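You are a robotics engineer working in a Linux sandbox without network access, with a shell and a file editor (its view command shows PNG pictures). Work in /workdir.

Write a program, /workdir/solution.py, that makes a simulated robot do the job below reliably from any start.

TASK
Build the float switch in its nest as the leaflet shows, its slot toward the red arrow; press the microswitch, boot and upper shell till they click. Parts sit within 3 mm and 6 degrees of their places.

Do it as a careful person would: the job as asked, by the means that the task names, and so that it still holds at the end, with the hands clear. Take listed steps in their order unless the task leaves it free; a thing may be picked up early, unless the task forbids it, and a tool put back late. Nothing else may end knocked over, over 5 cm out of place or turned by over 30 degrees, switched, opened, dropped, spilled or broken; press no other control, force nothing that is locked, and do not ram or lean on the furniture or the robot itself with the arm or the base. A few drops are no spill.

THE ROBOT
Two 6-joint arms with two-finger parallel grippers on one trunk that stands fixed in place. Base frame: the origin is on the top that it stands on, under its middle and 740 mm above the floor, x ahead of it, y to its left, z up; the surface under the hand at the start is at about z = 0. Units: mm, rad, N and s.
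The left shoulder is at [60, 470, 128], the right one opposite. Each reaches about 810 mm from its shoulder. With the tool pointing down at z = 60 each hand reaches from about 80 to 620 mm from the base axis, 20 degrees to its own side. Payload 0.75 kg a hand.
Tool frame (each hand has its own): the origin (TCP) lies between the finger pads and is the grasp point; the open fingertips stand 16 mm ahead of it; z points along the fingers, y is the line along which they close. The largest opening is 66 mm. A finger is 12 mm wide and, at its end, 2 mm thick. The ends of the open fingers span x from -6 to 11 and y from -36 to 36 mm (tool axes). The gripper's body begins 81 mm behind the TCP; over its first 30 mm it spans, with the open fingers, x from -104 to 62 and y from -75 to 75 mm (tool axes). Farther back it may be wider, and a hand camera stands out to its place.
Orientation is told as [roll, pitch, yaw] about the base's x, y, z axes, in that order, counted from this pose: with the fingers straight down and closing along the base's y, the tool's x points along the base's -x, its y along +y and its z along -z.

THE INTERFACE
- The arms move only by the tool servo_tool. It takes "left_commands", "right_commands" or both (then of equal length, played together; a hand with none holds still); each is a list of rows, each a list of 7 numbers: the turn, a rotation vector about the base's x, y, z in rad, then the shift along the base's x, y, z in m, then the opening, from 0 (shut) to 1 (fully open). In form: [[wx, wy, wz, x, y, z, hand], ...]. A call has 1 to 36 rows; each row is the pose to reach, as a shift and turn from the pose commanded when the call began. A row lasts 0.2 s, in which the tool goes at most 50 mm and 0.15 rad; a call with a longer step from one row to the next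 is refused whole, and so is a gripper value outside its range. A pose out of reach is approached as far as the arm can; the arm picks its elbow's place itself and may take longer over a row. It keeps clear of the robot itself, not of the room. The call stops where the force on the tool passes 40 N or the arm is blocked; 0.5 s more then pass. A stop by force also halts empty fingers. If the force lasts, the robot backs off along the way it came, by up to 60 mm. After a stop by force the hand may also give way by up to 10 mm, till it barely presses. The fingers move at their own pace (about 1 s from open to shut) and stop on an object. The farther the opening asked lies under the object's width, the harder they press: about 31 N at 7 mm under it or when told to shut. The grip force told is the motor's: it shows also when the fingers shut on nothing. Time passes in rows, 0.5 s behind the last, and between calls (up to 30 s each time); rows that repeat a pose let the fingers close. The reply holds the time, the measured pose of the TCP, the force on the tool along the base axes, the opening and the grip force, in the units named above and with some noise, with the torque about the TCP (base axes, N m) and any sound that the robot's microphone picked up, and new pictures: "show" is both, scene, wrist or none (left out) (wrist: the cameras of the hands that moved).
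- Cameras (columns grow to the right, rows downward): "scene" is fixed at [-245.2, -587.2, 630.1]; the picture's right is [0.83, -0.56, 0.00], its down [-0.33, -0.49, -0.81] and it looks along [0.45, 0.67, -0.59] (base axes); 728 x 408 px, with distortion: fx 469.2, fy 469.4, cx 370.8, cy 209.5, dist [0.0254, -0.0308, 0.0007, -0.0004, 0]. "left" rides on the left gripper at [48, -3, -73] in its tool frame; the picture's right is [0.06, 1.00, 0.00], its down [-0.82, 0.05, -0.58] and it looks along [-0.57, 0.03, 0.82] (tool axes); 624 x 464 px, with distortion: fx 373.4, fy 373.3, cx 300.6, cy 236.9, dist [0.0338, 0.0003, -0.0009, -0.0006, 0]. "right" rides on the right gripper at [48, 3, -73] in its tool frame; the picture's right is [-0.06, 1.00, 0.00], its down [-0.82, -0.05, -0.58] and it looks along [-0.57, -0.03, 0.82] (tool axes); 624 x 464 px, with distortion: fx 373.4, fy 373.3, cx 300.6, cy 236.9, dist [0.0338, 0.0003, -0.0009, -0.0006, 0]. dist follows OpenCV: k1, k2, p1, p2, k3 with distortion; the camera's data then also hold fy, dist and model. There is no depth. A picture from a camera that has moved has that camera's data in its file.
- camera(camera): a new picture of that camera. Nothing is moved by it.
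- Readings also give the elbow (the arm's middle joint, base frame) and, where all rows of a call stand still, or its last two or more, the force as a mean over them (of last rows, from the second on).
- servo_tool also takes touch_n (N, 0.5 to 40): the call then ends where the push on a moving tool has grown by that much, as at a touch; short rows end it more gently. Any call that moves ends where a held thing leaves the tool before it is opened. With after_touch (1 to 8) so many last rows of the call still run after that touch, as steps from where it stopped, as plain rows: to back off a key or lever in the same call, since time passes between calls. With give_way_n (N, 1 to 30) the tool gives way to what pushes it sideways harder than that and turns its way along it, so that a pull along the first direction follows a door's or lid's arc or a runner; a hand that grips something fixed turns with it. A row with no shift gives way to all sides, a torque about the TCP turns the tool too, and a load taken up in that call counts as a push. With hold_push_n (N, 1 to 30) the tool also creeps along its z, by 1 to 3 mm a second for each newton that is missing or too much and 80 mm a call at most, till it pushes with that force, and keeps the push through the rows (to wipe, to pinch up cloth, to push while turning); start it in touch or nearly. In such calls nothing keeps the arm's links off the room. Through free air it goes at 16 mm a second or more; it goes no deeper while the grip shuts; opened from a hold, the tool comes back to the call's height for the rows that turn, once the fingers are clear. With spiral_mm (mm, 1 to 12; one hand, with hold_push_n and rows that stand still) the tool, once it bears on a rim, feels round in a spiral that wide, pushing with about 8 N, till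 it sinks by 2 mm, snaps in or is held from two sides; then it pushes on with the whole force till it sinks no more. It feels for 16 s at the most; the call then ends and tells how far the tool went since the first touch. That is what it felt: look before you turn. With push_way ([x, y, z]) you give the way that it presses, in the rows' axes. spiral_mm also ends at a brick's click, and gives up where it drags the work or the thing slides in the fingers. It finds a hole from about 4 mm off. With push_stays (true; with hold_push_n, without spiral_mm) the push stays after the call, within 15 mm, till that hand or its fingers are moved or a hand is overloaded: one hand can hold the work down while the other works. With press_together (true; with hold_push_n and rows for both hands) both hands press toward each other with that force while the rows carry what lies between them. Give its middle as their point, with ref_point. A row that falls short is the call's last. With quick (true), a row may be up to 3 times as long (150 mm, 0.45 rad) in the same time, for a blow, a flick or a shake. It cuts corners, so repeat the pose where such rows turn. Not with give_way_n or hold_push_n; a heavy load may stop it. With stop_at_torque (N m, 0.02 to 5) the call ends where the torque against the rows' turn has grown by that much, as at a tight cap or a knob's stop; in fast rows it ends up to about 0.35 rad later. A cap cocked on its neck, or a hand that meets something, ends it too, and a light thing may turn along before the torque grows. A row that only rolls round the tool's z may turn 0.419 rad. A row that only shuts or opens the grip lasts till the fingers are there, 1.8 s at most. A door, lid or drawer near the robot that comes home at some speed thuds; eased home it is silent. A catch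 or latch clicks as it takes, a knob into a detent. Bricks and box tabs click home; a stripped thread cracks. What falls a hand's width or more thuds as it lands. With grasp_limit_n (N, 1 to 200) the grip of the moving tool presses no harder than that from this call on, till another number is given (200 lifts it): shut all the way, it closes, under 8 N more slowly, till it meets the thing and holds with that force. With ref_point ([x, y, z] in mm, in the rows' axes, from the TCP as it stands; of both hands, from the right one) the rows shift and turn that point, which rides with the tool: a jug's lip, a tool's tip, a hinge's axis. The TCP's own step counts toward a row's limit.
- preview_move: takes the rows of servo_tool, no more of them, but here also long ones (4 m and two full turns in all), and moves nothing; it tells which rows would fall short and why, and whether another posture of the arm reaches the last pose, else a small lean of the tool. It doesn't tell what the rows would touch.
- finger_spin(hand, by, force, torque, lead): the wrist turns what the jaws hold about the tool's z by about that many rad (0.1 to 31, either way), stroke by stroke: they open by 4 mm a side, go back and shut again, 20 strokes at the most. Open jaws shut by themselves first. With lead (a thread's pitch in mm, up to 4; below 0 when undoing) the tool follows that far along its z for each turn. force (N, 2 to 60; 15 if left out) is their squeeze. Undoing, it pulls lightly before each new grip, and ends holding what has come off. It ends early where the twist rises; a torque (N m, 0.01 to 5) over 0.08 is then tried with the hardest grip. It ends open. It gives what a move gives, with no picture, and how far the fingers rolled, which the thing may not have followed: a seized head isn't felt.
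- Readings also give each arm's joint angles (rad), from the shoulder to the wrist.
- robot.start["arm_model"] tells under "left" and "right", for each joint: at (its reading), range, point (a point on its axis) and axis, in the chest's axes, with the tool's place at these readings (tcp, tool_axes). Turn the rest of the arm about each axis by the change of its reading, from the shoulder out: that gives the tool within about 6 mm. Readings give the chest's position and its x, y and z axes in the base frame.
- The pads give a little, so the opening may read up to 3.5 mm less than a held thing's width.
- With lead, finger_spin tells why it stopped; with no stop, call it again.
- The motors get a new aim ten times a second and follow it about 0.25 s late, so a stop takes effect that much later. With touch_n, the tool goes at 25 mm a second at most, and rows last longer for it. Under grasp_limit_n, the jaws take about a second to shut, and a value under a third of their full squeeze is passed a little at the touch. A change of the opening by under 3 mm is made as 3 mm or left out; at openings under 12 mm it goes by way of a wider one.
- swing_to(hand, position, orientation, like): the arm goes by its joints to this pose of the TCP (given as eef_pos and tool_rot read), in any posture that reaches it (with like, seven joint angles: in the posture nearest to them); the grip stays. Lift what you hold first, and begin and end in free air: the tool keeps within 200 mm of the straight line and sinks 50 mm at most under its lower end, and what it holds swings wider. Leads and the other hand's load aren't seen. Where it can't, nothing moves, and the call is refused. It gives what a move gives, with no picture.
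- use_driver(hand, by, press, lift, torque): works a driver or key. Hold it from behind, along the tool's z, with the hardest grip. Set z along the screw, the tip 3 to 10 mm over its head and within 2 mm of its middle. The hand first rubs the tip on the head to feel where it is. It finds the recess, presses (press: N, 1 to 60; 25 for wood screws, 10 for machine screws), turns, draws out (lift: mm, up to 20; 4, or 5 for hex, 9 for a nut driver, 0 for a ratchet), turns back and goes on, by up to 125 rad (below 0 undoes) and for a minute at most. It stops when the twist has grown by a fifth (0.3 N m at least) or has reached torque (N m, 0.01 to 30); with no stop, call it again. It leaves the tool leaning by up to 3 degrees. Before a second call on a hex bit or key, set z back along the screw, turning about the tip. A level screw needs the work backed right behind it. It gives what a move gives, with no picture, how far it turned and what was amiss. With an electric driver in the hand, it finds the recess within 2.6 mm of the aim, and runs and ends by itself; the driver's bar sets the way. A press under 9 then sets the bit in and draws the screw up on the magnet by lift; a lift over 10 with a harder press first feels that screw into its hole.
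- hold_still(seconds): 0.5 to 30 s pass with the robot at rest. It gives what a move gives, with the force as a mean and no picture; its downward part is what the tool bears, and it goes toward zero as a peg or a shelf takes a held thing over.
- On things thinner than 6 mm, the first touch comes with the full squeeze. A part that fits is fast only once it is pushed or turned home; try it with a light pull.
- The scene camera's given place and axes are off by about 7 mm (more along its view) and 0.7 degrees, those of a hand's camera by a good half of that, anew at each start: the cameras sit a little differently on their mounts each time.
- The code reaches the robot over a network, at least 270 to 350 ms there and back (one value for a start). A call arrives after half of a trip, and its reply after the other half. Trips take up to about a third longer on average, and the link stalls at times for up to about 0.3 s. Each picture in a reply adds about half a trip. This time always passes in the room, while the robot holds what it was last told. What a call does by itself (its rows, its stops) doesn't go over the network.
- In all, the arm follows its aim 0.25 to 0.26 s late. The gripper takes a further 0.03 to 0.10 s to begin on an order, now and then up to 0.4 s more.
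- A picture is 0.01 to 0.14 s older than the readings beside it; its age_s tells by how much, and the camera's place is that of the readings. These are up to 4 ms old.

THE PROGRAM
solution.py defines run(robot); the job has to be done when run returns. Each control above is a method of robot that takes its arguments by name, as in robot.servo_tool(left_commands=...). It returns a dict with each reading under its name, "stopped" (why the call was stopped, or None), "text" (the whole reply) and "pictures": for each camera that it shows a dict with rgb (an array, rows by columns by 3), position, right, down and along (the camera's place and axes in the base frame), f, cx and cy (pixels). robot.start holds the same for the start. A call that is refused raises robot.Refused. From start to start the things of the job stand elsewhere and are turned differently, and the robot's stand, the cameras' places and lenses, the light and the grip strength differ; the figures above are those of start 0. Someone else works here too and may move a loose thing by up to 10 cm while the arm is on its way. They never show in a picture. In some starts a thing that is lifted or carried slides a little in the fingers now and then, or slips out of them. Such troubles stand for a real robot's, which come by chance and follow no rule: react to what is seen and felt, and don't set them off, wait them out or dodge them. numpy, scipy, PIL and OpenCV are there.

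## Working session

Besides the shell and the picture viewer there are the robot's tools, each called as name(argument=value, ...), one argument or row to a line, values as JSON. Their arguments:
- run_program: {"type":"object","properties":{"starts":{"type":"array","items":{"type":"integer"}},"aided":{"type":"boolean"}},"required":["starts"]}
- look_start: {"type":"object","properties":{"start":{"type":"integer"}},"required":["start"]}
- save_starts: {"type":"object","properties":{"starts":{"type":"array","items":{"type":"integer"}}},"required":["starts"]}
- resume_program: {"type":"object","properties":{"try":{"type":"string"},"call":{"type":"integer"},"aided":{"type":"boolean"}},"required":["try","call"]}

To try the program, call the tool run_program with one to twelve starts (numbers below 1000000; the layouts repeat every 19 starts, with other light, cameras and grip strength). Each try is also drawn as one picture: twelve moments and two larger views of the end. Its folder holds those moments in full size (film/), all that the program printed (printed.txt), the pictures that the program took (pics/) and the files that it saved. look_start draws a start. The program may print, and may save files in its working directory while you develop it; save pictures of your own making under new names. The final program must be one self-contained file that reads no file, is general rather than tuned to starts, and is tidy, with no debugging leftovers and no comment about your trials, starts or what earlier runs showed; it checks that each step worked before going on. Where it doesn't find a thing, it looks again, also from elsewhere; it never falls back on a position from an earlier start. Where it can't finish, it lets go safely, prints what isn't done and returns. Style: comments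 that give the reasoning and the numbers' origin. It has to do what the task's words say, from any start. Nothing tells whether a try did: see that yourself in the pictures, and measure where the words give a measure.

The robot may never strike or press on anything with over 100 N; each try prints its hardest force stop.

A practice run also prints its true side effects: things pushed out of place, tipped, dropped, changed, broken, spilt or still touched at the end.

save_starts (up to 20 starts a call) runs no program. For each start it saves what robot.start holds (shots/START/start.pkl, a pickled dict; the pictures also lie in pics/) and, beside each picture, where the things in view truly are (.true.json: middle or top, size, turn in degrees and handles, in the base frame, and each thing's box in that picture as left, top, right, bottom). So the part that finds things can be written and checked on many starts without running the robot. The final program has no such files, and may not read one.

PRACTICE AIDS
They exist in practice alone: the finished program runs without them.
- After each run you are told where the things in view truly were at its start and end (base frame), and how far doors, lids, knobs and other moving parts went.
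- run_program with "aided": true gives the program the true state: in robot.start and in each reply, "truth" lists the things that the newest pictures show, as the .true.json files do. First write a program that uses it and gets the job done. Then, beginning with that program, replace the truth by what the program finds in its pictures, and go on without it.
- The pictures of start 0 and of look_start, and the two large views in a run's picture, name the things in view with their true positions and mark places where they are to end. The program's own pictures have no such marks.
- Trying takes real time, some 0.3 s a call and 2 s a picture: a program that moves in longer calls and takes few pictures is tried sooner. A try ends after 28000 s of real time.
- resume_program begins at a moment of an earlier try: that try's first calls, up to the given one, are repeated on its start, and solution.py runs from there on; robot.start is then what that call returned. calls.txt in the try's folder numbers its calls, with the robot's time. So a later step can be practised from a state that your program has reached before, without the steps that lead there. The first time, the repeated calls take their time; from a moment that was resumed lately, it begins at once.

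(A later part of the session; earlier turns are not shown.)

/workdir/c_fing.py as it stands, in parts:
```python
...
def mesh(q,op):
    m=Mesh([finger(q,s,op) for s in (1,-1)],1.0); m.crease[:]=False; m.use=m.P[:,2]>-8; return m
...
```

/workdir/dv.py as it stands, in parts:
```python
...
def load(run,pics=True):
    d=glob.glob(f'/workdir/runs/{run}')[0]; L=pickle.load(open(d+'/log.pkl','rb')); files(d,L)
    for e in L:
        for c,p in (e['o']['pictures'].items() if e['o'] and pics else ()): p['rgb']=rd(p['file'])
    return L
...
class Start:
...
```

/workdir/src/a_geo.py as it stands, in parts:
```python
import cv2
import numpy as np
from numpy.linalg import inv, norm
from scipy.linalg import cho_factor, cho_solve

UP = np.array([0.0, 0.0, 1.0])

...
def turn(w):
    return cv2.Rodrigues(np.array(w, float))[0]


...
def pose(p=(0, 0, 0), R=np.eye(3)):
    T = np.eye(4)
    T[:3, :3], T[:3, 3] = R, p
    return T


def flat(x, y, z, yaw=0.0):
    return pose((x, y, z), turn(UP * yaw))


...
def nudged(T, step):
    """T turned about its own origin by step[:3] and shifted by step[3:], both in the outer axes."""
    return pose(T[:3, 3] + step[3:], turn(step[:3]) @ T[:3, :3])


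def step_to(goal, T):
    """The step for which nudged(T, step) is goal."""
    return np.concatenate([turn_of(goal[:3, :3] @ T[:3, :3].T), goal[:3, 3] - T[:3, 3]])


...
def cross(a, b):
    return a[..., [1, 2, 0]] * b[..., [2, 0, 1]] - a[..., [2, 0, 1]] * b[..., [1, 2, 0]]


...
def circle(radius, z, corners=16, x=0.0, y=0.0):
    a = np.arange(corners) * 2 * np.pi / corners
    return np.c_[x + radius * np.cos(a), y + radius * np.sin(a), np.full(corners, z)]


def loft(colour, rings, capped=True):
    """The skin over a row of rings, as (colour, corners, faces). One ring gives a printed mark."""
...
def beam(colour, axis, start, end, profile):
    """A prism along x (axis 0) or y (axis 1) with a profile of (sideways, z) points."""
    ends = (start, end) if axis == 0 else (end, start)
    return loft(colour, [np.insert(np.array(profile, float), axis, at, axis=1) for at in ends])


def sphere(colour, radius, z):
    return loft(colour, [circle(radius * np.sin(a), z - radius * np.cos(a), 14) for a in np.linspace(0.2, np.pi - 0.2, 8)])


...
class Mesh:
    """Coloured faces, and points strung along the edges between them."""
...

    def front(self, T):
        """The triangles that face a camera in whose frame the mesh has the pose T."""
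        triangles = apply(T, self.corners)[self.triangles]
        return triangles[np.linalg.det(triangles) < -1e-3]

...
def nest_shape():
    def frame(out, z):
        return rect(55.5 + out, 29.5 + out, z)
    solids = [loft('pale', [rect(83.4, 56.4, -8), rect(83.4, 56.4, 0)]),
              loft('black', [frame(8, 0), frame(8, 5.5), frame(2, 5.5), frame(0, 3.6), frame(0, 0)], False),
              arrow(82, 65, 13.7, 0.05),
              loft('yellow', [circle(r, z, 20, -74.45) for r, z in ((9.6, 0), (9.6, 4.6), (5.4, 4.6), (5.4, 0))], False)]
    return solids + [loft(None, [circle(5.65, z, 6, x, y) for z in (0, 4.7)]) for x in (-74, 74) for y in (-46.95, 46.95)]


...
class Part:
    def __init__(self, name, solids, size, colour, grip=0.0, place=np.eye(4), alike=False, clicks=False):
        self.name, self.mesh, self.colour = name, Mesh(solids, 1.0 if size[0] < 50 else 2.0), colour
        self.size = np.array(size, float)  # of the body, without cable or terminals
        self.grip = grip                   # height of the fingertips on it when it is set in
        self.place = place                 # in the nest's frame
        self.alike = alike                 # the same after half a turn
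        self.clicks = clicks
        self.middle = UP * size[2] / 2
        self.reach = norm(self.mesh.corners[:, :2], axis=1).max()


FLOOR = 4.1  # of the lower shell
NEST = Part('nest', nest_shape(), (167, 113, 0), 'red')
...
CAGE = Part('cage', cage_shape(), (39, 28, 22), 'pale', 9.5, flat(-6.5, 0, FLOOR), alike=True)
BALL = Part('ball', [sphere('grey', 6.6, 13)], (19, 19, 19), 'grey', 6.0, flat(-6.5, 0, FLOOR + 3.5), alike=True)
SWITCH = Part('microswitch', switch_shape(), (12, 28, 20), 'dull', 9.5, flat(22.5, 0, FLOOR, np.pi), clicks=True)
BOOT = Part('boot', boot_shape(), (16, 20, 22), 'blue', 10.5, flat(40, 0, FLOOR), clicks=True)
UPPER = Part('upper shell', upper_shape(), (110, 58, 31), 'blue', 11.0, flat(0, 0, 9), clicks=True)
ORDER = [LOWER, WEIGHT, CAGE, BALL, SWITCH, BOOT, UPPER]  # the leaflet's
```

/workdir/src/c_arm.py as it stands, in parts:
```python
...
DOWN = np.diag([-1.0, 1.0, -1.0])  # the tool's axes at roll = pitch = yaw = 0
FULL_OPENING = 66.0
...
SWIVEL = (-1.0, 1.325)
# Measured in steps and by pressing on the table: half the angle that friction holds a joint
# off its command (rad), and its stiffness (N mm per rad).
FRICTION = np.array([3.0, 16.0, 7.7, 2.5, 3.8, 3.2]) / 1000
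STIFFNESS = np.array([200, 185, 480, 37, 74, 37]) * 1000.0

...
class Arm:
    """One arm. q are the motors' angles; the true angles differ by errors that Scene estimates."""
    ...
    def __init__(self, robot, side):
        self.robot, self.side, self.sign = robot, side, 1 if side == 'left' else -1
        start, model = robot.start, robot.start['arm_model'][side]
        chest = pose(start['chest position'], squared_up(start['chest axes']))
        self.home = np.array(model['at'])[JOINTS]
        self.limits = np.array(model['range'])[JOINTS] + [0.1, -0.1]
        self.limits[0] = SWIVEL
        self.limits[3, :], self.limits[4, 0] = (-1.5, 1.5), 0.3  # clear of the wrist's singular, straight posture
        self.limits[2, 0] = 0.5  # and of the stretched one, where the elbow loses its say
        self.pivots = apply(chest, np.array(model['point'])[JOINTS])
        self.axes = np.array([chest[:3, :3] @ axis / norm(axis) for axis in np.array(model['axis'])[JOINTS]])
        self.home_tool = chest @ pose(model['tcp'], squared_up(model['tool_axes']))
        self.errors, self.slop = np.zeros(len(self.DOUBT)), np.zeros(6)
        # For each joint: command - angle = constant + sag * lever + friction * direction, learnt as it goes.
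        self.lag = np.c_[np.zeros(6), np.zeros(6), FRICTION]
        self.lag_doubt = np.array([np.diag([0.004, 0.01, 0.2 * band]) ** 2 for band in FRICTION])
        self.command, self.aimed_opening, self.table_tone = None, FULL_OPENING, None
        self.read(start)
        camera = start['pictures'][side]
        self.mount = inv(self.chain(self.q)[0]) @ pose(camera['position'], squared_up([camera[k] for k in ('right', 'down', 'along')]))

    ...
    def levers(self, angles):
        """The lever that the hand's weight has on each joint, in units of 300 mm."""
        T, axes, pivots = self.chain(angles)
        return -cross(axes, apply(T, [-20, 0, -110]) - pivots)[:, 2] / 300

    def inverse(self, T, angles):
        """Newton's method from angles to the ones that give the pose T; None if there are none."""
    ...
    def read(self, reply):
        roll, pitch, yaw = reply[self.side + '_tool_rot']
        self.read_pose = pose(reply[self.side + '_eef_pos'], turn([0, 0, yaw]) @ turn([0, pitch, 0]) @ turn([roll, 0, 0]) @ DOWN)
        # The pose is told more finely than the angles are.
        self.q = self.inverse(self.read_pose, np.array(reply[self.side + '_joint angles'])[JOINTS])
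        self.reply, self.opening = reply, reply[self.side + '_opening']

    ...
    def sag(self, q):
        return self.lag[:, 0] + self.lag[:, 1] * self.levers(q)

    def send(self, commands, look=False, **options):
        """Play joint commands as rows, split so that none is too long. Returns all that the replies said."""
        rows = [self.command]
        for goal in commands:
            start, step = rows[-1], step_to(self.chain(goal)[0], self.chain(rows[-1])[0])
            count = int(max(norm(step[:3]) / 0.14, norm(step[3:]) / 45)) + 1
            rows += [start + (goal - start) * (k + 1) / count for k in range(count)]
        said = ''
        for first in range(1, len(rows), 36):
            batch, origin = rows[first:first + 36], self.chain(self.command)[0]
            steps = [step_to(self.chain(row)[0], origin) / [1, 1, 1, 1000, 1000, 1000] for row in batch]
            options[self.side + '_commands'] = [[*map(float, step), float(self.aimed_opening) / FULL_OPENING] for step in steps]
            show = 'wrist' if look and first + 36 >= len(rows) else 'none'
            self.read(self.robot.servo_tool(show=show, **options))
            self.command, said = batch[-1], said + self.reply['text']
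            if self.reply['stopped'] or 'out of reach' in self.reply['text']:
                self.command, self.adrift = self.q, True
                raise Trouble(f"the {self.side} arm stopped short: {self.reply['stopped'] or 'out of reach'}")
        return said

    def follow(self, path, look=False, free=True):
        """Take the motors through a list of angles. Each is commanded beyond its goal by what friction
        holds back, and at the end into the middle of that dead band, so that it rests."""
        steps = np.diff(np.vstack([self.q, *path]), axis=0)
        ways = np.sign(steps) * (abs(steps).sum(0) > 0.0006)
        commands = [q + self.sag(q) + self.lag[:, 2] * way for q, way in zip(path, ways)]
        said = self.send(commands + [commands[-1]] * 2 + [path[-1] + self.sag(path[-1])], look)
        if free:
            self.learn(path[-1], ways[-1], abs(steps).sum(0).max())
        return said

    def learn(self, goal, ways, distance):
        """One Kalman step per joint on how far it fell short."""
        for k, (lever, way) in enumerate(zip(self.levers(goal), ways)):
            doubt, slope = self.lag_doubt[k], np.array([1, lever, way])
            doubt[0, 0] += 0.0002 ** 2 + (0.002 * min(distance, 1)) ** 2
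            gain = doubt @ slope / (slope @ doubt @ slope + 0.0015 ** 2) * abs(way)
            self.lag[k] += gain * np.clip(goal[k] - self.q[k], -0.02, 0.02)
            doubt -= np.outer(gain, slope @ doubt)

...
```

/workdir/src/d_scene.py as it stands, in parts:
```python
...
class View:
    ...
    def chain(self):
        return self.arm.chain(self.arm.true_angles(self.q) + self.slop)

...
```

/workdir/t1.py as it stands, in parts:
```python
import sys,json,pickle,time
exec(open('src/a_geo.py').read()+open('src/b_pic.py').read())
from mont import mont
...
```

```bash
cd /workdir && cat > t2b.py <<'E'
from dv import *
pool=pickle.load(open('tmp/poolA.pkl','rb'))
lev,w,need,g,last=map(np.array,zip(*pool))
np.set_printoptions(precision=1)
for j in range(6):
    ok=w[:,j]!=0; one=np.ones(len(w))
    def fit(cols):
        A=np.array(cols).T[ok]; x=np.linalg.lstsq(A,need[ok,j],rcond=None)[0]; r=need[ok,j]-A@x; return 1000*x,round(1000*r.std(),2),r
    b=[one,lev[:,j],w[:,j]]
    print(j,'base',*fit(b)[:2],'\n  +last',*fit(b+[last[:,j]*50])[:2],'\n  +w*lev',*fit(b+[w[:,j]*lev[:,j]])[:2],'\n  +all last',*fit(b+list(last.T*50))[:2],'\n  +all ways',*fit(b[:2]+list(w.T))[:2],'\n  +sin q1',*fit(b+[np.sin(g[:,1]),np.cos(g[:,1]+g[:,2])])[:2],'\n  +tanh',*fit(b+[np.tanh(last[:,j]/.004),last[:,j]*50,w[:,j]*lev[:,j]])[:2])
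    if j in (1,2,4):
        r=fit(b)[2]; o=np.argsort(last[ok,j]); print('  by last', [(round(1000*last[ok,j][c].mean()),round(1000*r[c].mean(),1),round(1000*r[c].std(),1)) for c in np.array_split(o,10)])
E
python3 t2b.py
```

```text
0 base [-0.2  0.   2.3] 2.12 
  +last [-0.2 -0.   2.2  0.2] 2.11 
  +w*lev [-0.2  0.   2.3  0. ] 2.12 
  +all last [-0.2  0.   2.2  0.3  0.6  0.6 -0.2  0.5 -0.1] 2.1 
  +all ways [-0.2  0.   2.3  0.   0.1  0.  -0.  -0.1] 2.11 
  +sin q1 [-0.2  0.   2.3  0.   0.2] 2.12 
  +tanh [-0.2 -0.   1.9  1.1 -0.8  0. ] 2.1
1 base [  2.4 -15.4  16.2] 4.71 
  +last [  2.7 -15.8  15.1   2.6] 4.63 
  +w*lev [  2.4 -15.9   4.2   9.1] 3.8 
  +all last [  3.7 -16.7  15.1  -3.1   4.    0.2  -0.7   0.7  -0.2] 4.41 
  +all ways [  2.2 -15.2  -0.3  16.3   0.1   0.1   0.7   0. ] 4.66 
  +sin q1 [  4.4 -16.8  16.2   1.4   3.5] 4.64 
  +tanh [  3.4 -16.8   0.6   3.6   1.    9.4] 3.52
  by last [(-17, np.float64(-0.7), np.float64(5.1)), (-10, np.float64(0.4), np.float64(4.0)), (-6, np.float64(-1.2), np.float64(4.7)), (-2, np.float64(-1.8), np.float64(4.5)), (0, np.float64(2.2), np.float64(5.4)), (1, np.float64(-1.2), np.float64(4.6)), (8, np.float64(1.3), np.float64(2.7)), (11, np.float64(0.0), np.float64(2.5)), (15, np.float64(-0.9), np.float64(5.6)), (24, np.float64(1.9), np.float64(5.0))]
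2 base [ 10.  -16.4   6.1] 5.35 
  +last [ 10.2 -16.6   5.5   0.9] 5.33 
  +w*lev [ 10.  -16.4   6.    0.1] 5.35 
  +all last [ 12.2 -18.5   5.5  -0.2  -0.8   0.4   0.3  -0.2  -0.1] 5.31 
  +all ways [  8.2 -14.6   0.3   0.3   6.1   0.1  -0.   -0.4] 5.33 
  +sin q1 [ 13.3 -19.5   6.4   0.3   2.6] 5.32 
  +tanh [  8.4 -14.8   4.1   2.2  -0.1   0.3] 5.3
  by last [(-35, np.float64(0.1), np.float64(6.7)), (-23, np.float64(-1.8), np.float64(4.5)), (-18, np.float64(0.4), np.float64(5.6)), (-10, np.float64(0.2), np.float64(4.6)), (-1, np.float64(0.4), np.float64(7.6)), (0, np.float64(-0.7), np.float64(5.5)), (3, np.float64(0.3), np.float64(4.6)), (11, np.float64(-1.2), np.float64(3.3)), (15, np.float64(0.5), np.float64(4.2)), (26, np.float64(1.9), np.float64(4.4))]
3 base [  1.4 -21.6   2.6] 1.91 
  +last [  1.4 -21.2   2.5   0.2] 1.9 
  +w*lev [  1.3 -21.7   2.7  -2.7] 1.91 
  +all last [  1.5 -22.6   2.4  -0.   -1.   -1.1   0.7  -1.    0.3] 1.86 
  +all ways [  1.4 -21.9  -0.3   0.   -0.    2.5   0.    0.4] 1.88 
  +sin q1 [  1.4 -21.7   2.6  -0.3  -0.3] 1.91 
  +tanh [  1.3 -20.8   2.2   0.7   0.   -1.5] 1.89
4 base [0.3 2.4 3.3] 3.63 
  +last [0.2 2.8 3.1 0.2] 3.63 
  +w*lev [ 0.4  2.8  3.  13.9] 3.59 
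  +all last [ 0.3  0.8  3.3  0.4  0.1  1.  -0.5  0.9  0. ] 3.6 
  +all ways [ 0.4 -2.2  0.  -0.7 -0.1  0.1  3.2 -0.1] 3.58 
  +sin q1 [ 0.4  0.5  3.3 -0.9 -1.1] 3.62 
  +tanh [ 0.4  3.5  2.6  0.3  0.1 13.5] 3.59
  by last [(-25, np.float64(0.0), np.float64(2.9)), (-22, np.float64(0.1), np.float64(3.4)), (-18, np.float64(-0.1), np.float64(4.4)), (-12, np.float64(-0.8), np.float64(4.0)), (-5, np.float64(0.2), np.float64(3.2)), (2, np.float64(0.4), np.float64(4.6)), (15, np.float64(-0.2), np.float64(3.0)), (26, np.float64(0.3), np.float64(3.0)), (30, np.float64(0.4), np.float64(2.8)), (35, np.float64(-0.4), np.float64(4.2))]
5 base [  0.1 -84.5   2.3] 2.91 
  +last [  0.1 -83.9   2.2   0.2] 2.91 
  +w*lev [   0.2 -110.5    2.4  -75.4] 2.87 
  +all last [  0.2 -94.3   2.   -0.5  -0.1  -0.5   0.6  -0.6   0.3] 2.87 
  +all ways [  0.1 -91.4   0.2  -0.1   0.2   0.3   0.1   2.2] 2.89 
  +sin q1 [  0.  -83.8   2.4   0.5   0.3] 2.91 
  +tanh [   0.2 -110.4    1.3    1.4   -0.1  -75. ] 2.84
```

```bash
cd /workdir && cat > t2c.py <<'E'
from dv import *
np.set_printoptions(precision=1)
for run,side in (('008_start4','left'),('008_start16','left'),('008_start11','right')):
    L=load(run,False); a=Arm(Start(L),side); print(run,side)
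    for e in L[1:]:
        if e['name']=='swing_to' and e['kw']['hand']==side:
            r,p,y=e['kw']['orientation']; cmd=pose(e['kw']['position'],turn([0,0,y])@turn([0,p,0])@turn([r,0,0])@DOWN)
        if side+'_commands' in e['kw']:
            R=np.array(e['kw'][side+'_commands'])[:,:6]*[1,1,1,1000,1000,1000]; Ts=[nudged(cmd,r) for r in R]; cmd=Ts[-1]; m=e.get('move')
            if m:
                c=a.inverse(Ts[-2],m['goal']); lev=a.levers(m['goal']); w=m['ways']
                pred=np.array([0,2.4,0,1.4,0,0])+np.array([0,-15.9,-6.5,-21,0,0])*lev+w*(np.array([2.5,4.2,6.5,2.6,3.4,2.3])+np.array([0,9.1,0,0,0,0])*lev)
                res=1000*(c-m['q'])-pred
                print(e['i'],e['tag'][:9].ljust(9),len(R),w.astype(int),res,step_to(a.chain(m['q']+res/1000)[0],a.chain(m['q'])[0])*[1000,1000,1000,1,1,1],m['goal'])
E
python3 t2c.py
```

```text
008_start4 left
5 survey    9 [ 1  1 -1 -1 -1  1] [-7.8  2.6 -6.1  2.7  2.  -5.7] [-2.2  1.1  1.9  1.9  0.6  1. ] [ 0.8 -0.2  1.7 -0.1  1.6  0.8]
6 survey    6 [-1 -1 -1  1  1  1] [ -0.    5.1 -12.9   1.    9.5   2.5] [ 0.8  1.8  1.9  0.5 -0.7  2.4] [ 0.8 -0.2  1.7  0.1  1.8  0.8]
7 survey    6 [ 1  1 -1  1  1  1] [-0.1  2.7  2.4  1.3 -0.8  0.7] [ 2.5  3.8  0.7  0.  -0.3 -1.2] [ 0.8 -0.2  1.7  0.2  1.9  0.9]
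8 survey    6 [ 1 -1  1  1  1  1] [-1.6  3.4  1.3 -0.5 -1.6  0.5] [ 2.9  1.8  2.8  0.9 -0.4 -1.2] [ 0.8 -0.2  1.7  0.4  2.   1. ]
9 survey    12 [ 1  1 -1  1 -1  1] [ 1.7 10.  -8.5  3.4  2.1  0.7] [ 2.   4.3 -2.9 -0.1 -2.3 -1.4] [1.1 0.3 1.  0.5 2.  1.3]
10 survey    6 [ 1  1 -1 -1 -1 -1] [-1.1  6.7 -9.   3.9  3.4 -3.8] [-1.8  3.6 -4.4  0.5 -1.4 -0. ] [1.1 0.3 1.  0.3 1.9 1.2]
11 survey    6 [-1 -1 -1 -1 -1 -1] [ -0.9  15.7 -10.7  -1.   10.1  -2.6] [13.8  5.7 -2.1  1.3 -1.2 -3.5] [1.1 0.3 1.  0.1 1.9 1.1]
12 survey    6 [-1 -1 -1 -1 -1 -1] [ -0.3  15.7 -11.    0.4   5.4  -5.2] [ 9.5  5.1 -4.4  1.2 -2.3 -3.7] [ 1.1  0.3  1.  -0.1  1.8  1.1]
13 nest      11 [ 1 -1  1  1 -1  1] [ 2.6  5.8  3.6 -1.1 -0.2  4.4] [ 9.   2.4  1.6 -1.1  0.4 -3.6] [ 1.2  0.3  1.5 -0.   1.4  1.2]
14 nest      18 [-1  1 -1  1  1 -1] [ 0.1  0.5  0.2 -1.7 -0.6 -2.6] [ 0.2 -1.4 -2.7  0.3  0.1 -0.4] [1.  0.5 1.3 0.3 1.5 0.1]
15 nest      16 [ 1 -1  1 -1 -1 -1] [-3.  -1.8 -1.2  0.7  2.8 -3. ] [-0.6 -0.2 -0.   0.9  0.6  1. ] [ 1.1  0.1  1.9  0.2  0.9 -0.8]
16 nest      8 [ 1  1 -1 -1  1  1] [-0.4  2.5 -4.8 -0.1  1.3 -1.7] [-1.  -0.6 -1.4  0.6 -0.9  0.3] [ 1.2  0.3  1.6  0.   1.2 -0.6]
18 nest      2 [ 1 -1  1  1 -1  1] [-0.5  0.  -2.7 -3.2  4.7  8.6] [ 3.1 -1.7  8.   0.7  0.4  0.7] [1.2 0.3 1.6 0.  1.2 2. ]
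19 nest      14 [ 1  1 -1 -1  1 -1] [ 0.6  1.1 -3.5  1.7  0.3 -3.4] [-2.5  1.9 -3.6 -0.3 -0.9  0.3] [ 1.2  0.7  1.  -0.1  1.8  1.3]
20 part lowe 6 [ 0  1 -1 -1  1 -1] [ 0.7 -8.2 13.6 -0.  -4.4  3. ] [ 1.  -0.6  1.7 -0.8  1.6  0.3] [ 1.2  0.7  0.9 -0.1  1.9  1.2]
21 part lowe 24 [-1 -1  1  1 -1 -1] [-1.  -5.7  2.7  2.8  3.8 -3.5] [-0.2  2.7 -1.6 -0.9  1.3  0.2] [ 1.2 -0.6  2.4  0.   1.2  1.2]
22 part lowe 7 [-1  1  1  1 -1 -1] [ 6.5 -0.3  1.5 -0.6 -1.   1.7] [ 0.5 -0.3 -5.1 -1.1 -0.1 -0.4] [ 1.2 -0.5  2.6  0.   1.   1.2]
23 part weig 8 [ 0 -1 -1  0  1  1] [ -8.5   1.7  -3.9   3.1  -1.3 -11.6] [-4.5  1.  -2.5  1.4 -0.9  0.9] [ 1.2 -0.6  2.4  0.   1.3  1.2]
24 part weig 16 [ 1  1 -1  1  1 -1] [-3.2  1.3  0.5 -0.1 -1.6  0.9] [ 0.5 -0.1  4.3  1.4  0.2 -0.7] [1.2 0.3 1.6 0.2 1.3 1.2]
25 part weig 7 [-1  1  1  1 -1 -1] [ 1.2 -1.  -4.9 -0.3  6.5  2.6] [ 0.8  0.5  0.1 -0.4 -0.5  1.8] [1.2 0.3 1.7 0.2 1.2 1.1]
26 part cage 8 [ 0 -1 -1 -1  1  1] [-1.1 -1.2 -4.2  3.2  0.5  3.5] [-5.1  1.3  5.2  0.2 -1.   1.8] [1.2 0.2 1.5 0.2 1.4 1.2]
27 part cage 8 [ 1  1 -1  1  1  1] [-2.9  1.1 -3.8  3.4 -1.2  1. ] [-4.3  2.   4.9  1.1 -1.2  0.8] [1.3 0.4 1.4 0.3 1.4 1.2]
28 part cage 7 [-1  1  1  1 -1 -1] [ 4.3  2.2 -3.8 -1.5  1.2  6.4] [ 2.  -1.2  0.7 -1.5 -0.9 -0.1] [1.3 0.5 1.5 0.4 1.3 1.2]
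29 part ball 9 [ 0 -1 -1 -1  1  1] [-0.1 -1.2 -5.8  0.3  6.1  3.2] [-0.3  0.3  1.1 -0.  -0.1  2.3] [1.3 0.4 1.3 0.3 1.5 1.2]
30 part ball 11 [ 1 -1  1 -1 -1 -1] [-1.7 -0.3 -6.5 -1.7  7.9  4.4] [ 2.  -0.6  4.   0.9 -0.1  1.9] [1.3 0.1 1.9 0.2 1.2 1.2]
31 part ball 7 [-1  1  1  1 -1 -1] [ 0.8  1.3 -5.  -1.   2.3  1.2] [-1.  -1.  -0.5  0.2 -1.1  0.8] [1.3 0.1 2.  0.2 1.1 1.2]
32 part micr 8 [ 0 -1 -1 -1  1  1] [-1.6 -8.9  8.   2.  -3.8 -0.9] [-5.   0.3  1.9 -0.3  1.6  0.9] [1.3 0.  1.8 0.2 1.3 1.2]
33 part micr 13 [-1  1 -1 -1 -1 -1] [-0.2  0.9  3.4  1.2  4.   2.9] [ 5.7  6.3  3.5 -1.3  1.3 -1.4] [0.9 0.1 1.8 0.  1.2 0.9]
34 part micr 7 [-1  1  1  0 -1  1] [ 1.4  2.7 -6.1  0.7  7.9  0.9] [ 3.   3.4 -0.3 -0.3 -0.7  0.6] [0.9 0.2 1.9 0.  1.1 0.9]
35 park      7 [ 0 -1 -1  0  1  0] [ 0.1 -5.5  3.5 -0.4 -0.2  1. ] [-1.5 -1.7  0.8 -0.6  0.8  1.1] [0.9 0.1 1.8 0.  1.2 0.9]
36 park      16 [-1 -1  1 -1  1 -1] [-2.5  3.8 -6.2  0.9  2.7 -2. ] [-0.6  0.6  0.3  1.  -0.2  1. ] [ 0.5 -0.5  1.9  0.   1.7  0.5]
008_start16 left
5 survey    9 [ 1  1 -1 -1 -1  1] [ 4.6 -2.7  1.9 -0.5  0.3  9.7] [-1.2 -0.9  5.1 -1.4 -0.4  0.2] [ 0.8 -0.2  1.7 -0.1  1.6  0.8]
6 survey    6 [ 1 -1 -1  1  1  1] [ 4.  -0.3  1.  -0.9  2.2  3.4] [ 3.   1.3 -0.5 -1.1 -0.1 -0.2] [ 0.8 -0.2  1.7  0.1  1.8  0.8]
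7 survey    6 [ 0  1 -1  1  1  1] [ 0.5  3.5 -0.8  0.7  3.6 -0.3] [ 4.1  4.6 -1.7 -0.2 -0.1 -0.5] [ 0.8 -0.2  1.7  0.2  1.9  0.9]
8 survey    6 [-1  1 -1  1  1  1] [-1.6 -1.6  4.  -0.5 -1.9  1.9] [ 1.6  0.1  4.   0.1  0.5 -0.7] [ 0.8 -0.2  1.7  0.4  2.   1. ]
9 survey    12 [ 1  1 -1  1 -1  1] [-3.8 -0.6  0.8  3.8  2.5  0.8] [1.  4.  2.4 0.7 0.8 0.4] [1.1 0.3 1.  0.5 2.  1.3]
10 survey    6 [-1  1 -1 -1 -1 -1] [  2.   -6.6  14.3   0.5 -10.2   0.1] [-2.3  0.1  0.6 -1.3  0.2 -1.3] [1.1 0.3 1.  0.3 1.9 1.2]
11 survey    6 [ 1 -1  1 -1 -1 -1] [-1.7  0.3 10.7 -3.7 -7.1  0.4] [ 5.  -1.4  3.5  1.3  0.5 -3.2] [1.1 0.3 1.  0.1 1.9 1.1]
12 survey    6 [-1 -1  1 -1 -1 -1] [-1.7  0.9 -4.5 -1.4  0.8 -2.7] [-1.6 -2.4 -0.5  1.1  0.   1. ] [ 1.1  0.3  1.  -0.1  1.8  1.1]
13 nest      11 [-1  1  1  1 -1  1] [ 0.2 -0.3 -3.4  1.  -4.8  1.8] [-7.9 -3.   1.7  0.5 -1.6  1.2] [1.1 0.5 1.1 0.  1.5 1.1]
14 nest      17 [-1  1 -1  1  1 -1] [-0.6 -2.8  4.7  0.1 -1.3 -2.7] [-0.5  0.5 -1.5 -0.1  0.6  0.2] [0.9 0.8 0.7 0.3 1.8 0.1]
15 nest      15 [ 1 -1  1 -1 -1 -1] [ 2.5 -5.9  2.4 -1.8 -1.2  6. ] [-2.7 -2.6  2.9 -1.  -0.1  2. ] [ 1.   0.3  1.5  0.2  1.1 -0.8]
16 nest      9 [ 1  1 -1 -1  1  1] [-2.8 -1.   4.   1.4 -0.2 -5. ] [ 1.6  2.5 -2.   0.6  1.3 -0.7] [ 1.1  0.6  1.1  0.   1.4 -0.7]
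17 nest      30 [ 1 -1  1 -1 -1  1] [-0.7 -2.6 -2.  -3.9  3.5  2.1] [-0.7 -4.2  2.7  1.   0.4  2. ] [ 1.3  0.4  1.4 -0.3  1.2  1.4]
18 nest      15 [-1  1 -1  1  1  1] [-1.8  2.1 -4.9  1.8  2.4 -2.8] [-1.3  1.3 -0.8  0.8 -0.4  0.4] [1.1 0.5 1.2 0.  1.4 2. ]
19 nest      14 [ 1  1 -1 -1  1 -1] [  0.4  -8.5  16.5  -0.7 -10.2  -0. ] [-1.7 -1.6 -0.8 -0.5  0.9 -0.4] [ 1.1  0.8  0.8 -0.   1.8  1.1]
20 part lowe 6 [ 0  1 -1 -1  1 -1] [ -1.7  -2.2  21.4  -1.7 -11.3  -2.8] [ 7.7  2.4 -1.3  0.6  1.4 -4.8] [ 1.1  0.8  0.6 -0.   1.9  1.1]
21 part lowe 22 [-1 -1  1  1 -1 -1] [ 1.2 -6.8 -1.6  3.4  5.7 -1.2] [-4.1  0.8 -1.4 -1.2 -0.2  2.6] [ 0.9 -0.1  2.   0.   1.2  0.9]
22 part lowe 7 [ 1  1  1  1 -1  0] [-7.  -0.4 -2.6  1.6  2.  -9.6] [-2.1  0.4 -1.8  1.9  0.8  0.8] [0.9 0.  2.1 0.  1.  0.9]
23 part weig 9 [ 0 -1 -1  0  1  0] [ 4.2  6.8 -5.4 -0.4  1.3  3.3] [ 2.5  1.4 -1.1 -0.1 -1.9 -0.6] [ 0.9 -0.1  2.   0.   1.3  0.9]
24 part weig 8 [-1 -1  1 -1 -1 -1] [ 2.2 -1.1  1.2 -2.3 -0.3  1.8] [ 1.7 -1.3 -1.2 -0.4  0.  -0.1] [ 0.6 -0.2  2.1  0.   1.2  0.6]
25 part weig 7 [ 1  1  1 -1 -1  1] [-7.5  7.5 -2.7  0.6 -2.1 -5.2] [ 1.   2.4  2.7  2.   1.  -1.4] [ 0.6 -0.1  2.2  0.   1.   0.6]
26 part cage 8 [ 0 -1 -1  0  1  0] [-3.4 -2.  -3.5  1.6  6.4 -7. ] [-1.1  1.6 -3.4  0.1  0.7  1.6] [ 0.6 -0.2  2.1  0.   1.3  0.6]
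27 part cage 19 [ 1  1 -1  1  1  1] [-0.5  4.6 -3.  -0.5  5.5 -0.1] [ 6.8  1.8  0.2  0.2  0.4 -1.2] [1.2 0.4 1.3 0.  1.4 1.3]
28 part cage 7 [ 1  1  1 -1 -1  1] [-0.5 -4.6  1.9  0.2  0.8  0.4] [-1.8 -0.4  0.9  0.   0.5  1.6] [1.2 0.5 1.4 0.  1.3 1.3]
29 part ball 8 [ 0 -1 -1  0  1  0] [ 1.6  3.3 -5.8 -0.8  2.3 -1.3] [-0.  -0.8 -3.1 -0.3 -1.1  0.2] [1.2 0.4 1.3 0.  1.5 1.3]
30 part ball 14 [-1 -1  1  1 -1 -1] [-1.  -6.2  1.5 -0.8  0.6 -1.4] [-2.5 -3.3 -0.7 -0.   0.8  1.8] [0.8 0.1 1.8 0.  1.3 0.8]
31 part ball 7 [-1  1  1 -1 -1 -1] [ 0.4 -4.4  4.2 -3.1 -0.9 -1.1] [ 1.1 -2.8 -2.8 -0.4  1.1  0.4] [0.8 0.1 1.9 0.  1.1 0.8]
32 park      7 [ 0 -1 -1  0  1  0] [-0.1  3.4 -3.5  1.6  0.6  2.6] [-0.6  1.4  3.1  0.4 -0.9 -0.2] [0.8 0.1 1.8 0.  1.3 0.8]
33 park      15 [-1 -1  1  1  1 -1] [-1.9 -1.2  3.3  1.  -1.3  0.4] [-0.4  1.3  2.1 -0.2  0.4 -0.7] [ 0.5 -0.4  1.8  0.   1.8  0.5]
008_start11 right
22 survey    9 [ 1  1 -1 -1 -1  1] [ 2.7 -1.1  2.3 -0.1  0.7  5. ] [-0.8  1.1 -2.3 -1.   0.1 -0.4] [ 0.8 -0.2  1.7 -0.1  1.6  0.8]
23 survey    6 [ 1 -1 -1  1  1  1] [ 0.8 -1.6  1.2 -2.8  1.7  0.5] [-2.9 -1.2 -0.  -0.3 -0.8  0.1] [ 0.8 -0.2  1.7  0.1  1.8  0.8]
24 survey    6 [-1  1 -1  1  1  1] [ 2.1 -0.7  2.5 -1.4 -0.7 -2.3] [-1.1 -0.2  3.9 -0.5 -0.1 -0.6] [ 0.8 -0.2  1.7  0.2  1.9  0.9]
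25 survey    6 [ 1 -1  1  1  1  1] [ 2.2  1.5 -2.4  1.2  3.9  5.6] [-3.9  2.5 -1.1 -0.6  0.1  0.5] [ 0.8 -0.2  1.7  0.4  2.   1. ]
26 survey    12 [ 1  1 -1  1 -1  1] [ 3.  -0.  -1.6 -4.   0.9  0.2] [-1.1 -4.   2.1 -0.5  0.   0.1] [1.1 0.3 1.  0.5 2.  1.3]
27 survey    6 [ 1  1 -1 -1 -1 -1] [-1.9  2.   2.  -3.9  0.2 -4. ] [-4.3 -1.6  1.   1.4 -0.5 -1.5] [1.1 0.3 1.  0.3 1.9 1.2]
28 survey    6 [-1  1  1 -1 -1 -1] [ 1.   0.4 -2.5 -0.8 -1.4  0.6] [ 2.8 -2.2  0.1  0.   0.7  0.5] [1.1 0.3 1.  0.1 1.9 1.1]
29 survey    6 [ 0  0 -1 -1 -1 -1] [ 0.2  4.6  1.7  1.5  2.1 -3.3] [-7.3  5.1  3.6 -0.3  0.3 -2.6] [ 1.1  0.3  1.  -0.1  1.8  1.1]
30 nest      13 [ 1 -1  1  1 -1  1] [-2.2  3.7 -4.5 -1.1  4.8 -4.5] [-3.9  0.7  2.7  1.1 -0.1 -0.1] [1.1 0.1 1.7 0.  1.3 1.1]
31 nest      18 [-1  1 -1  1  1 -1] [-0.4 -1.2 -0.2 -0.7 -0.9 -2.1] [ 1.9 -2.1  1.5  0.4 -0.   0.4] [ 0.9  0.3  1.5  0.3  1.5 -0. ]
32 nest      16 [ 1 -1  1 -1 -1 -1] [-1.7  0.4 -0.7 -2.2  0.5  1.1] [-1.3 -1.2 -1.8  0.9 -0.4 -0. ] [ 0.9 -0.1  2.   0.2  0.9 -0.9]
33 nest      7 [ 1  1 -1 -1  1  1] [ 0.3  3.4 -3.  -2.8  1.7 -1.7] [-3.1 -1.4  3.1  0.6  0.3 -0.5] [ 1.1  0.2  1.8  0.   1.1 -0.6]
34 nest      32 [ 1 -1  1 -1 -1  1] [ 0.3  2.8 -0.7  2.9 -0.9 -6.5] [-2.5  0.5  4.8 -0.4  0.4 -0.7] [ 1.3 -0.3  2.4 -0.4  0.6  1.6]
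35 nest      13 [-1  1 -1  1  1  1] [-0.2 -2.9  1.2 -1.2  0.7  0.5] [ 0.4 -1.4 -0.2  0.1 -0.5  0.8] [1.1 0.1 1.9 0.  1.1 2. ]
36 nest      15 [ 1  1 -1 -1  1 -1] [ 0.6 -1.8  2.3 -1.6 -0.7  0.4] [-0.4 -1.6  0.7 -0.1 -0.4  0.2] [ 1.2  0.4  1.4 -0.1  1.6  1.2]
37 part lowe 6 [ 0 -1 -1 -1  1 -1] [ 0.9 -2.4 -1.9  0.7  6.   0.3] [-1.3  1.1 -0.1 -0.7 -0.5  1.8] [ 1.2  0.4  1.3 -0.1  1.7  1.2]
38 part lowe 10 [-1  1 -1  1 -1 -1] [-1.8  0.9 -1.4  0.5 -2.5 -0.8] [ 2.8 -1.5 -1.1  1.2  0.2  0. ] [0.9 0.5 1.2 0.  1.4 1. ]
39 part lowe 7 [-1  1  1  1 -1  0] [-0.9  0.3 -1.3  1.7 -0.4 -1.4] [ 2.1  0.4 -0.   0.4  0.3  0.3] [0.9 0.5 1.3 0.  1.3 1. ]
40 part ball 8 [ 0 -1 -1  0  1  0] [-0.4 -4.2  0.1  0.7  4.4 -1.8] [ 0.2  0.7  1.5 -0.5 -0.8  2.1] [0.9 0.5 1.1 0.  1.5 1. ]
41 part ball 9 [ 1 -1  1  1 -1  1] [-1.5 -1.7 -1.8 -0.8  2.3  0.2] [ 0.7 -1.3 -1.4  0.7 -0.4  1.3] [1.1 0.3 1.5 0.  1.3 1.1]
42 part ball 7 [-1  1  1 -1 -1  0] [ 0.6  0.3  2.8  0.7 -1.1 -0.3] [-1.4  1.6  0.6 -0.7 -0.4 -0.9] [1.1 0.3 1.6 0.  1.2 1.1]
43 part micr 7 [ 0 -1 -1  0  1  0] [ 0.1  0.5 -3.6  2.9  2.9 -3.9] [ 1.7  2.1  3.6 -0.3  0.6  0.9] [1.1 0.3 1.5 0.  1.4 1.1]
44 part micr 10 [ 1 -1  1  1 -1  1] [-0.2 -2.4 -1.1  1.1  3.  -1.9] [ 0.8  0.8  1.3 -0.2 -0.2  1.1] [ 1.3 -0.1  2.   0.   1.2  1.3]
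45 part micr 7 [ 0  1  1  1 -1 -1] [-1.5 -1.8  0.8  0.1  2.3 -4.1] [-1.1  0.3  2.6  0.3 -0.8  0.4] [1.3 0.  2.1 0.  1.  1.3]
46 part boot 8 [ 0 -1 -1  0  1  0] [-0.5 -2.  -0.8  2.3  1.2 -3.6] [ 2.2  1.5  2.6 -0.3  0.   0.9] [ 1.3 -0.1  1.9  0.   1.3  1.3]
47 part boot 12 [-1 -1  1  1 -1 -1] [-1.9 -2.4  3.3 -1.2 -3.2 -1.5] [ 0.6 -2.6 -0.1  0.2 -0.8 -0.4] [ 0.7 -0.3  2.2  0.   1.2  0.8]
48 part boot 7 [-1  1  1 -1 -1  1] [ 0.   2.4  0.7  5.6  0.6 -4.3] [ 1.1  5.8  1.5 -1.   0.4 -0.8] [ 0.7 -0.2  2.3  0.   1.   0.7]
49 part uppe 8 [ 0 -1 -1  1  1 -1] [ 0.3 -2.   1.2  0.7  0.1 -1. ] [ 1.  -0.2  1.2 -0.4 -0.1  0.2] [ 0.7 -0.3  2.2  0.   1.3  0.8]
50 part uppe 17 [ 1  1 -1  1  1  1] [-1.6 -2.1  1.3  1.   1.3 -3. ] [ 1.6  1.1  1.1  0.2 -0.5  0.5] [1.3 0.  2.  0.6 1.3 1.1]
51 part uppe 7 [-1  1  1  1 -1 -1] [-0.5 -2.5  2.5 -0.5 -1.2  1.4] [ 0.  -1.  -1.9  0.1 -0.5  0.2] [1.3 0.1 2.1 0.6 1.1 1. ]
52 park      7 [ 0 -1 -1 -1  1  1] [ 0.3  1.7 -5.3 -0.4  5.4 -1. ] [-0.2  1.   3.9 -0.   0.5  1. ] [1.3 0.  2.  0.6 1.3 1.1]
53 park      21 [-1 -1 -1 -1  1 -1] [-0.7  0.5 -2.2  0.2  1.3  0.8] [ 0.4 -0.2 -1.4  0.2 -0.   0.5] [ 0.5 -0.4  1.8  0.   1.7  0.5]
```

```bash
cd /workdir
python3 - <<'E'
import re
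p='src/a_geo.py'; s=open(p).read()
s=s.replace("from scipy.linalg import cho_factor, cho_solve\n","from scipy.linalg import cho_factor, cho_solve\nfrom scipy.spatial import ConvexHull\n")
s=s.replace("import cv2\n","from functools import lru_cache\nfrom itertools import product\n\nimport cv2\n",1)
s=s.replace("loft('black', [frame(8, 0)","loft('dull', [frame(8, 0)")
s=s.replace('''    def front(self, T):''','''    def skin(self, spacing):
        """Points all over the faces and edges, about spacing mm apart."""
        a, b, c = self.corners[self.triangles].transpose(1, 0, 2)
        areas, random = norm(cross(b - a, c - a), axis=1) / 2, np.random.default_rng(0)
        pick = random.choice(len(areas), int(3 * areas.sum() / spacing ** 2), p=areas / areas.sum())
        inner = (random.dirichlet((1, 1, 1), len(pick))[:, :, None] * self.corners[self.triangles[pick]]).sum(1)
        points = np.vstack([self.corners, self.points, inner])
        return points[np.unique(np.round(points / spacing), axis=0, return_index=True)[1]]

    def front(self, T):''')
s=s.replace("sphere(colour, radius, z):\n    return loft(colour, [circle(radius * np.sin(a), z - radius * np.cos(a), 14) for a in np.linspace(0.2, np.pi - 0.2, 8)])",
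"sphere(colour, radius, z):\n    return loft(colour, [circle(radius * np.sin(a), z - radius * np.cos(a), 20) for a in np.linspace(0.15, np.pi - 0.15, 11)])")
s=s.replace("        self.reach = norm(self.mesh.corners[:, :2], axis=1).max()\n","        self.reach = norm(self.mesh.corners[:, :2], axis=1).max()\n        self.skin = self.mesh.skin(max(2.5, self.reach / 25))\n        self.look = self.mesh              # what its colours are matched with\n")
s=s.replace("self.name, self.mesh, self.colour = name, Mesh(solids, 1.0 if size[0] < 50 else 2.0), colour","self.name, self.mesh, self.colour = name, Mesh(solids, 1.0 if size[0] < 50 else 2.0), colour")
s=s.replace("BALL = Part('ball', [sphere('grey', 6.6, 13)], (19, 19, 19), 'grey', 6.0, flat(-6.5, 0, FLOOR + 3.5), alike=True)\n",
"BALL = Part('ball', [sphere('glint', 9.55, 9.5)], (19, 19, 19), 'glint', 6.0, flat(-6.5, 0, FLOOR + 3.5), alike=True)\nBALL.look = Mesh([sphere('glint', 6.6, 13)])  # its rim mirrors the table, only its top the room\n")
s=s.replace("ORDER = [","# The leaflet's origin is the middle of its front foot; it leans away along x.\nLEAFLET = Part('leaflet', [beam('pale', 1, -210, 210, [(0, 0), (193, 0), (193, 265)])], (193, 420, 265), 'pale')\nORDER = [")
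open(p,'w').write(s)

p='src/c_arm.py'; s=open(p).read()
s=s.replace('''# Measured in steps and by pressing on the table: half the angle that friction holds a joint
# off its command (rad), and its stiffness (N mm per rad).
FRICTION = np.array([3.0, 16.0, 7.7, 2.5, 3.8, 3.2]) / 1000
''','''# Measured in free moves and by pressing on the table. For each joint: the angle (rad) by which it sags
# and by which friction holds it back, each as a constant and per lever (see Arm.levers); its stiffness (N mm per rad).
SAG = np.array([[0, 2.4, 0, 1.4, 0, 0], [0, -15.9, -6.5, -21, 0, 0]]) / 1000
FRICTION = np.array([[2.7, 4.2, 7.0, 2.6, 3.6, 2.7], [0, 9.1, 0, 0, 0, 0]]) / 1000
''')
s=s.replace('''        self.lag = np.c_[np.zeros(6), np.zeros(6), FRICTION]
        self.lag_doubt = np.array([np.diag([0.004, 0.01, 0.2 * band]) ** 2 for band in FRICTION])
        self.command, self.aimed_opening, self.table_tone = None, FULL_OPENING, None
''','''        self.lag = np.c_[SAG.T, np.ones(6)]
        self.lag_doubt = np.array([np.diag([0.003, 0.002, 0.12]) ** 2] * 6)
        self.command, self.aimed_opening, self.table_tone, self.load = None, FULL_OPENING, None, None
''')
s=s.replace('''    def send(self''','''    def friction(self, q):
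        return FRICTION[0] + FRICTION[1] * abs(self.levers(q))

    def send(self''')
s=s.replace("q + self.sag(q) + self.lag[:, 2] * way for","q + self.sag(q) + self.lag[:, 2] * self.friction(q) * way for")
s=s.replace('''        for k, (lever, way) in enumerate(zip(self.levers(goal), ways)):
            doubt, slope = self.lag_doubt[k], np.array([1, lever, way])
            doubt[0, 0] += 0.0002 ** 2 + (0.002 * min(distance, 1)) ** 2
            gain = doubt @ slope / (slope @ doubt @ slope + 0.0015 ** 2) * abs(way)
''','''        for k, (lever, way, friction) in enumerate(zip(self.levers(goal), ways, self.friction(goal))):
            doubt, slope = self.lag_doubt[k], np.array([1, lever, way * friction])
            doubt[0, 0] += 0.0005 ** 2 + (0.003 * min(distance, 1)) ** 2
            gain = doubt @ slope / (slope @ doubt @ slope + 0.002 ** 2) * abs(way)
''')
open(p,'w').write(s)
E
python3 -c "
from dv import *
for p in [NEST,LEAFLET]+ORDER: print(p.name,len(p.skin),len(p.mesh.points),len(p.mesh.triangles))
m=LEAFLET.mesh; print(m.normals, m.middles)
"
```

```text
nest 2894 2024 245
leaflet 2880 1418 8
lower shell 3582 2607 461
weight 633 624 60
cage 1111 1246 108
ball 241 1060 436
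microswitch 370 656 108
boot 481 1024 212
upper shell 3523 1389 255
[[ 0.   0.  -1. ]
 [ 1.   0.   0. ]
 [-0.8  0.   0.6]
 [ 0.  -1.   0. ]
 [ 0.   1.   0. ]] [[  96.5    0.     0. ]
 [ 193.     0.   132.5]
 [  96.5    0.   132.5]
 [ 128.7 -210.    88.3]
 [ 128.7  210.    88.3]]
```

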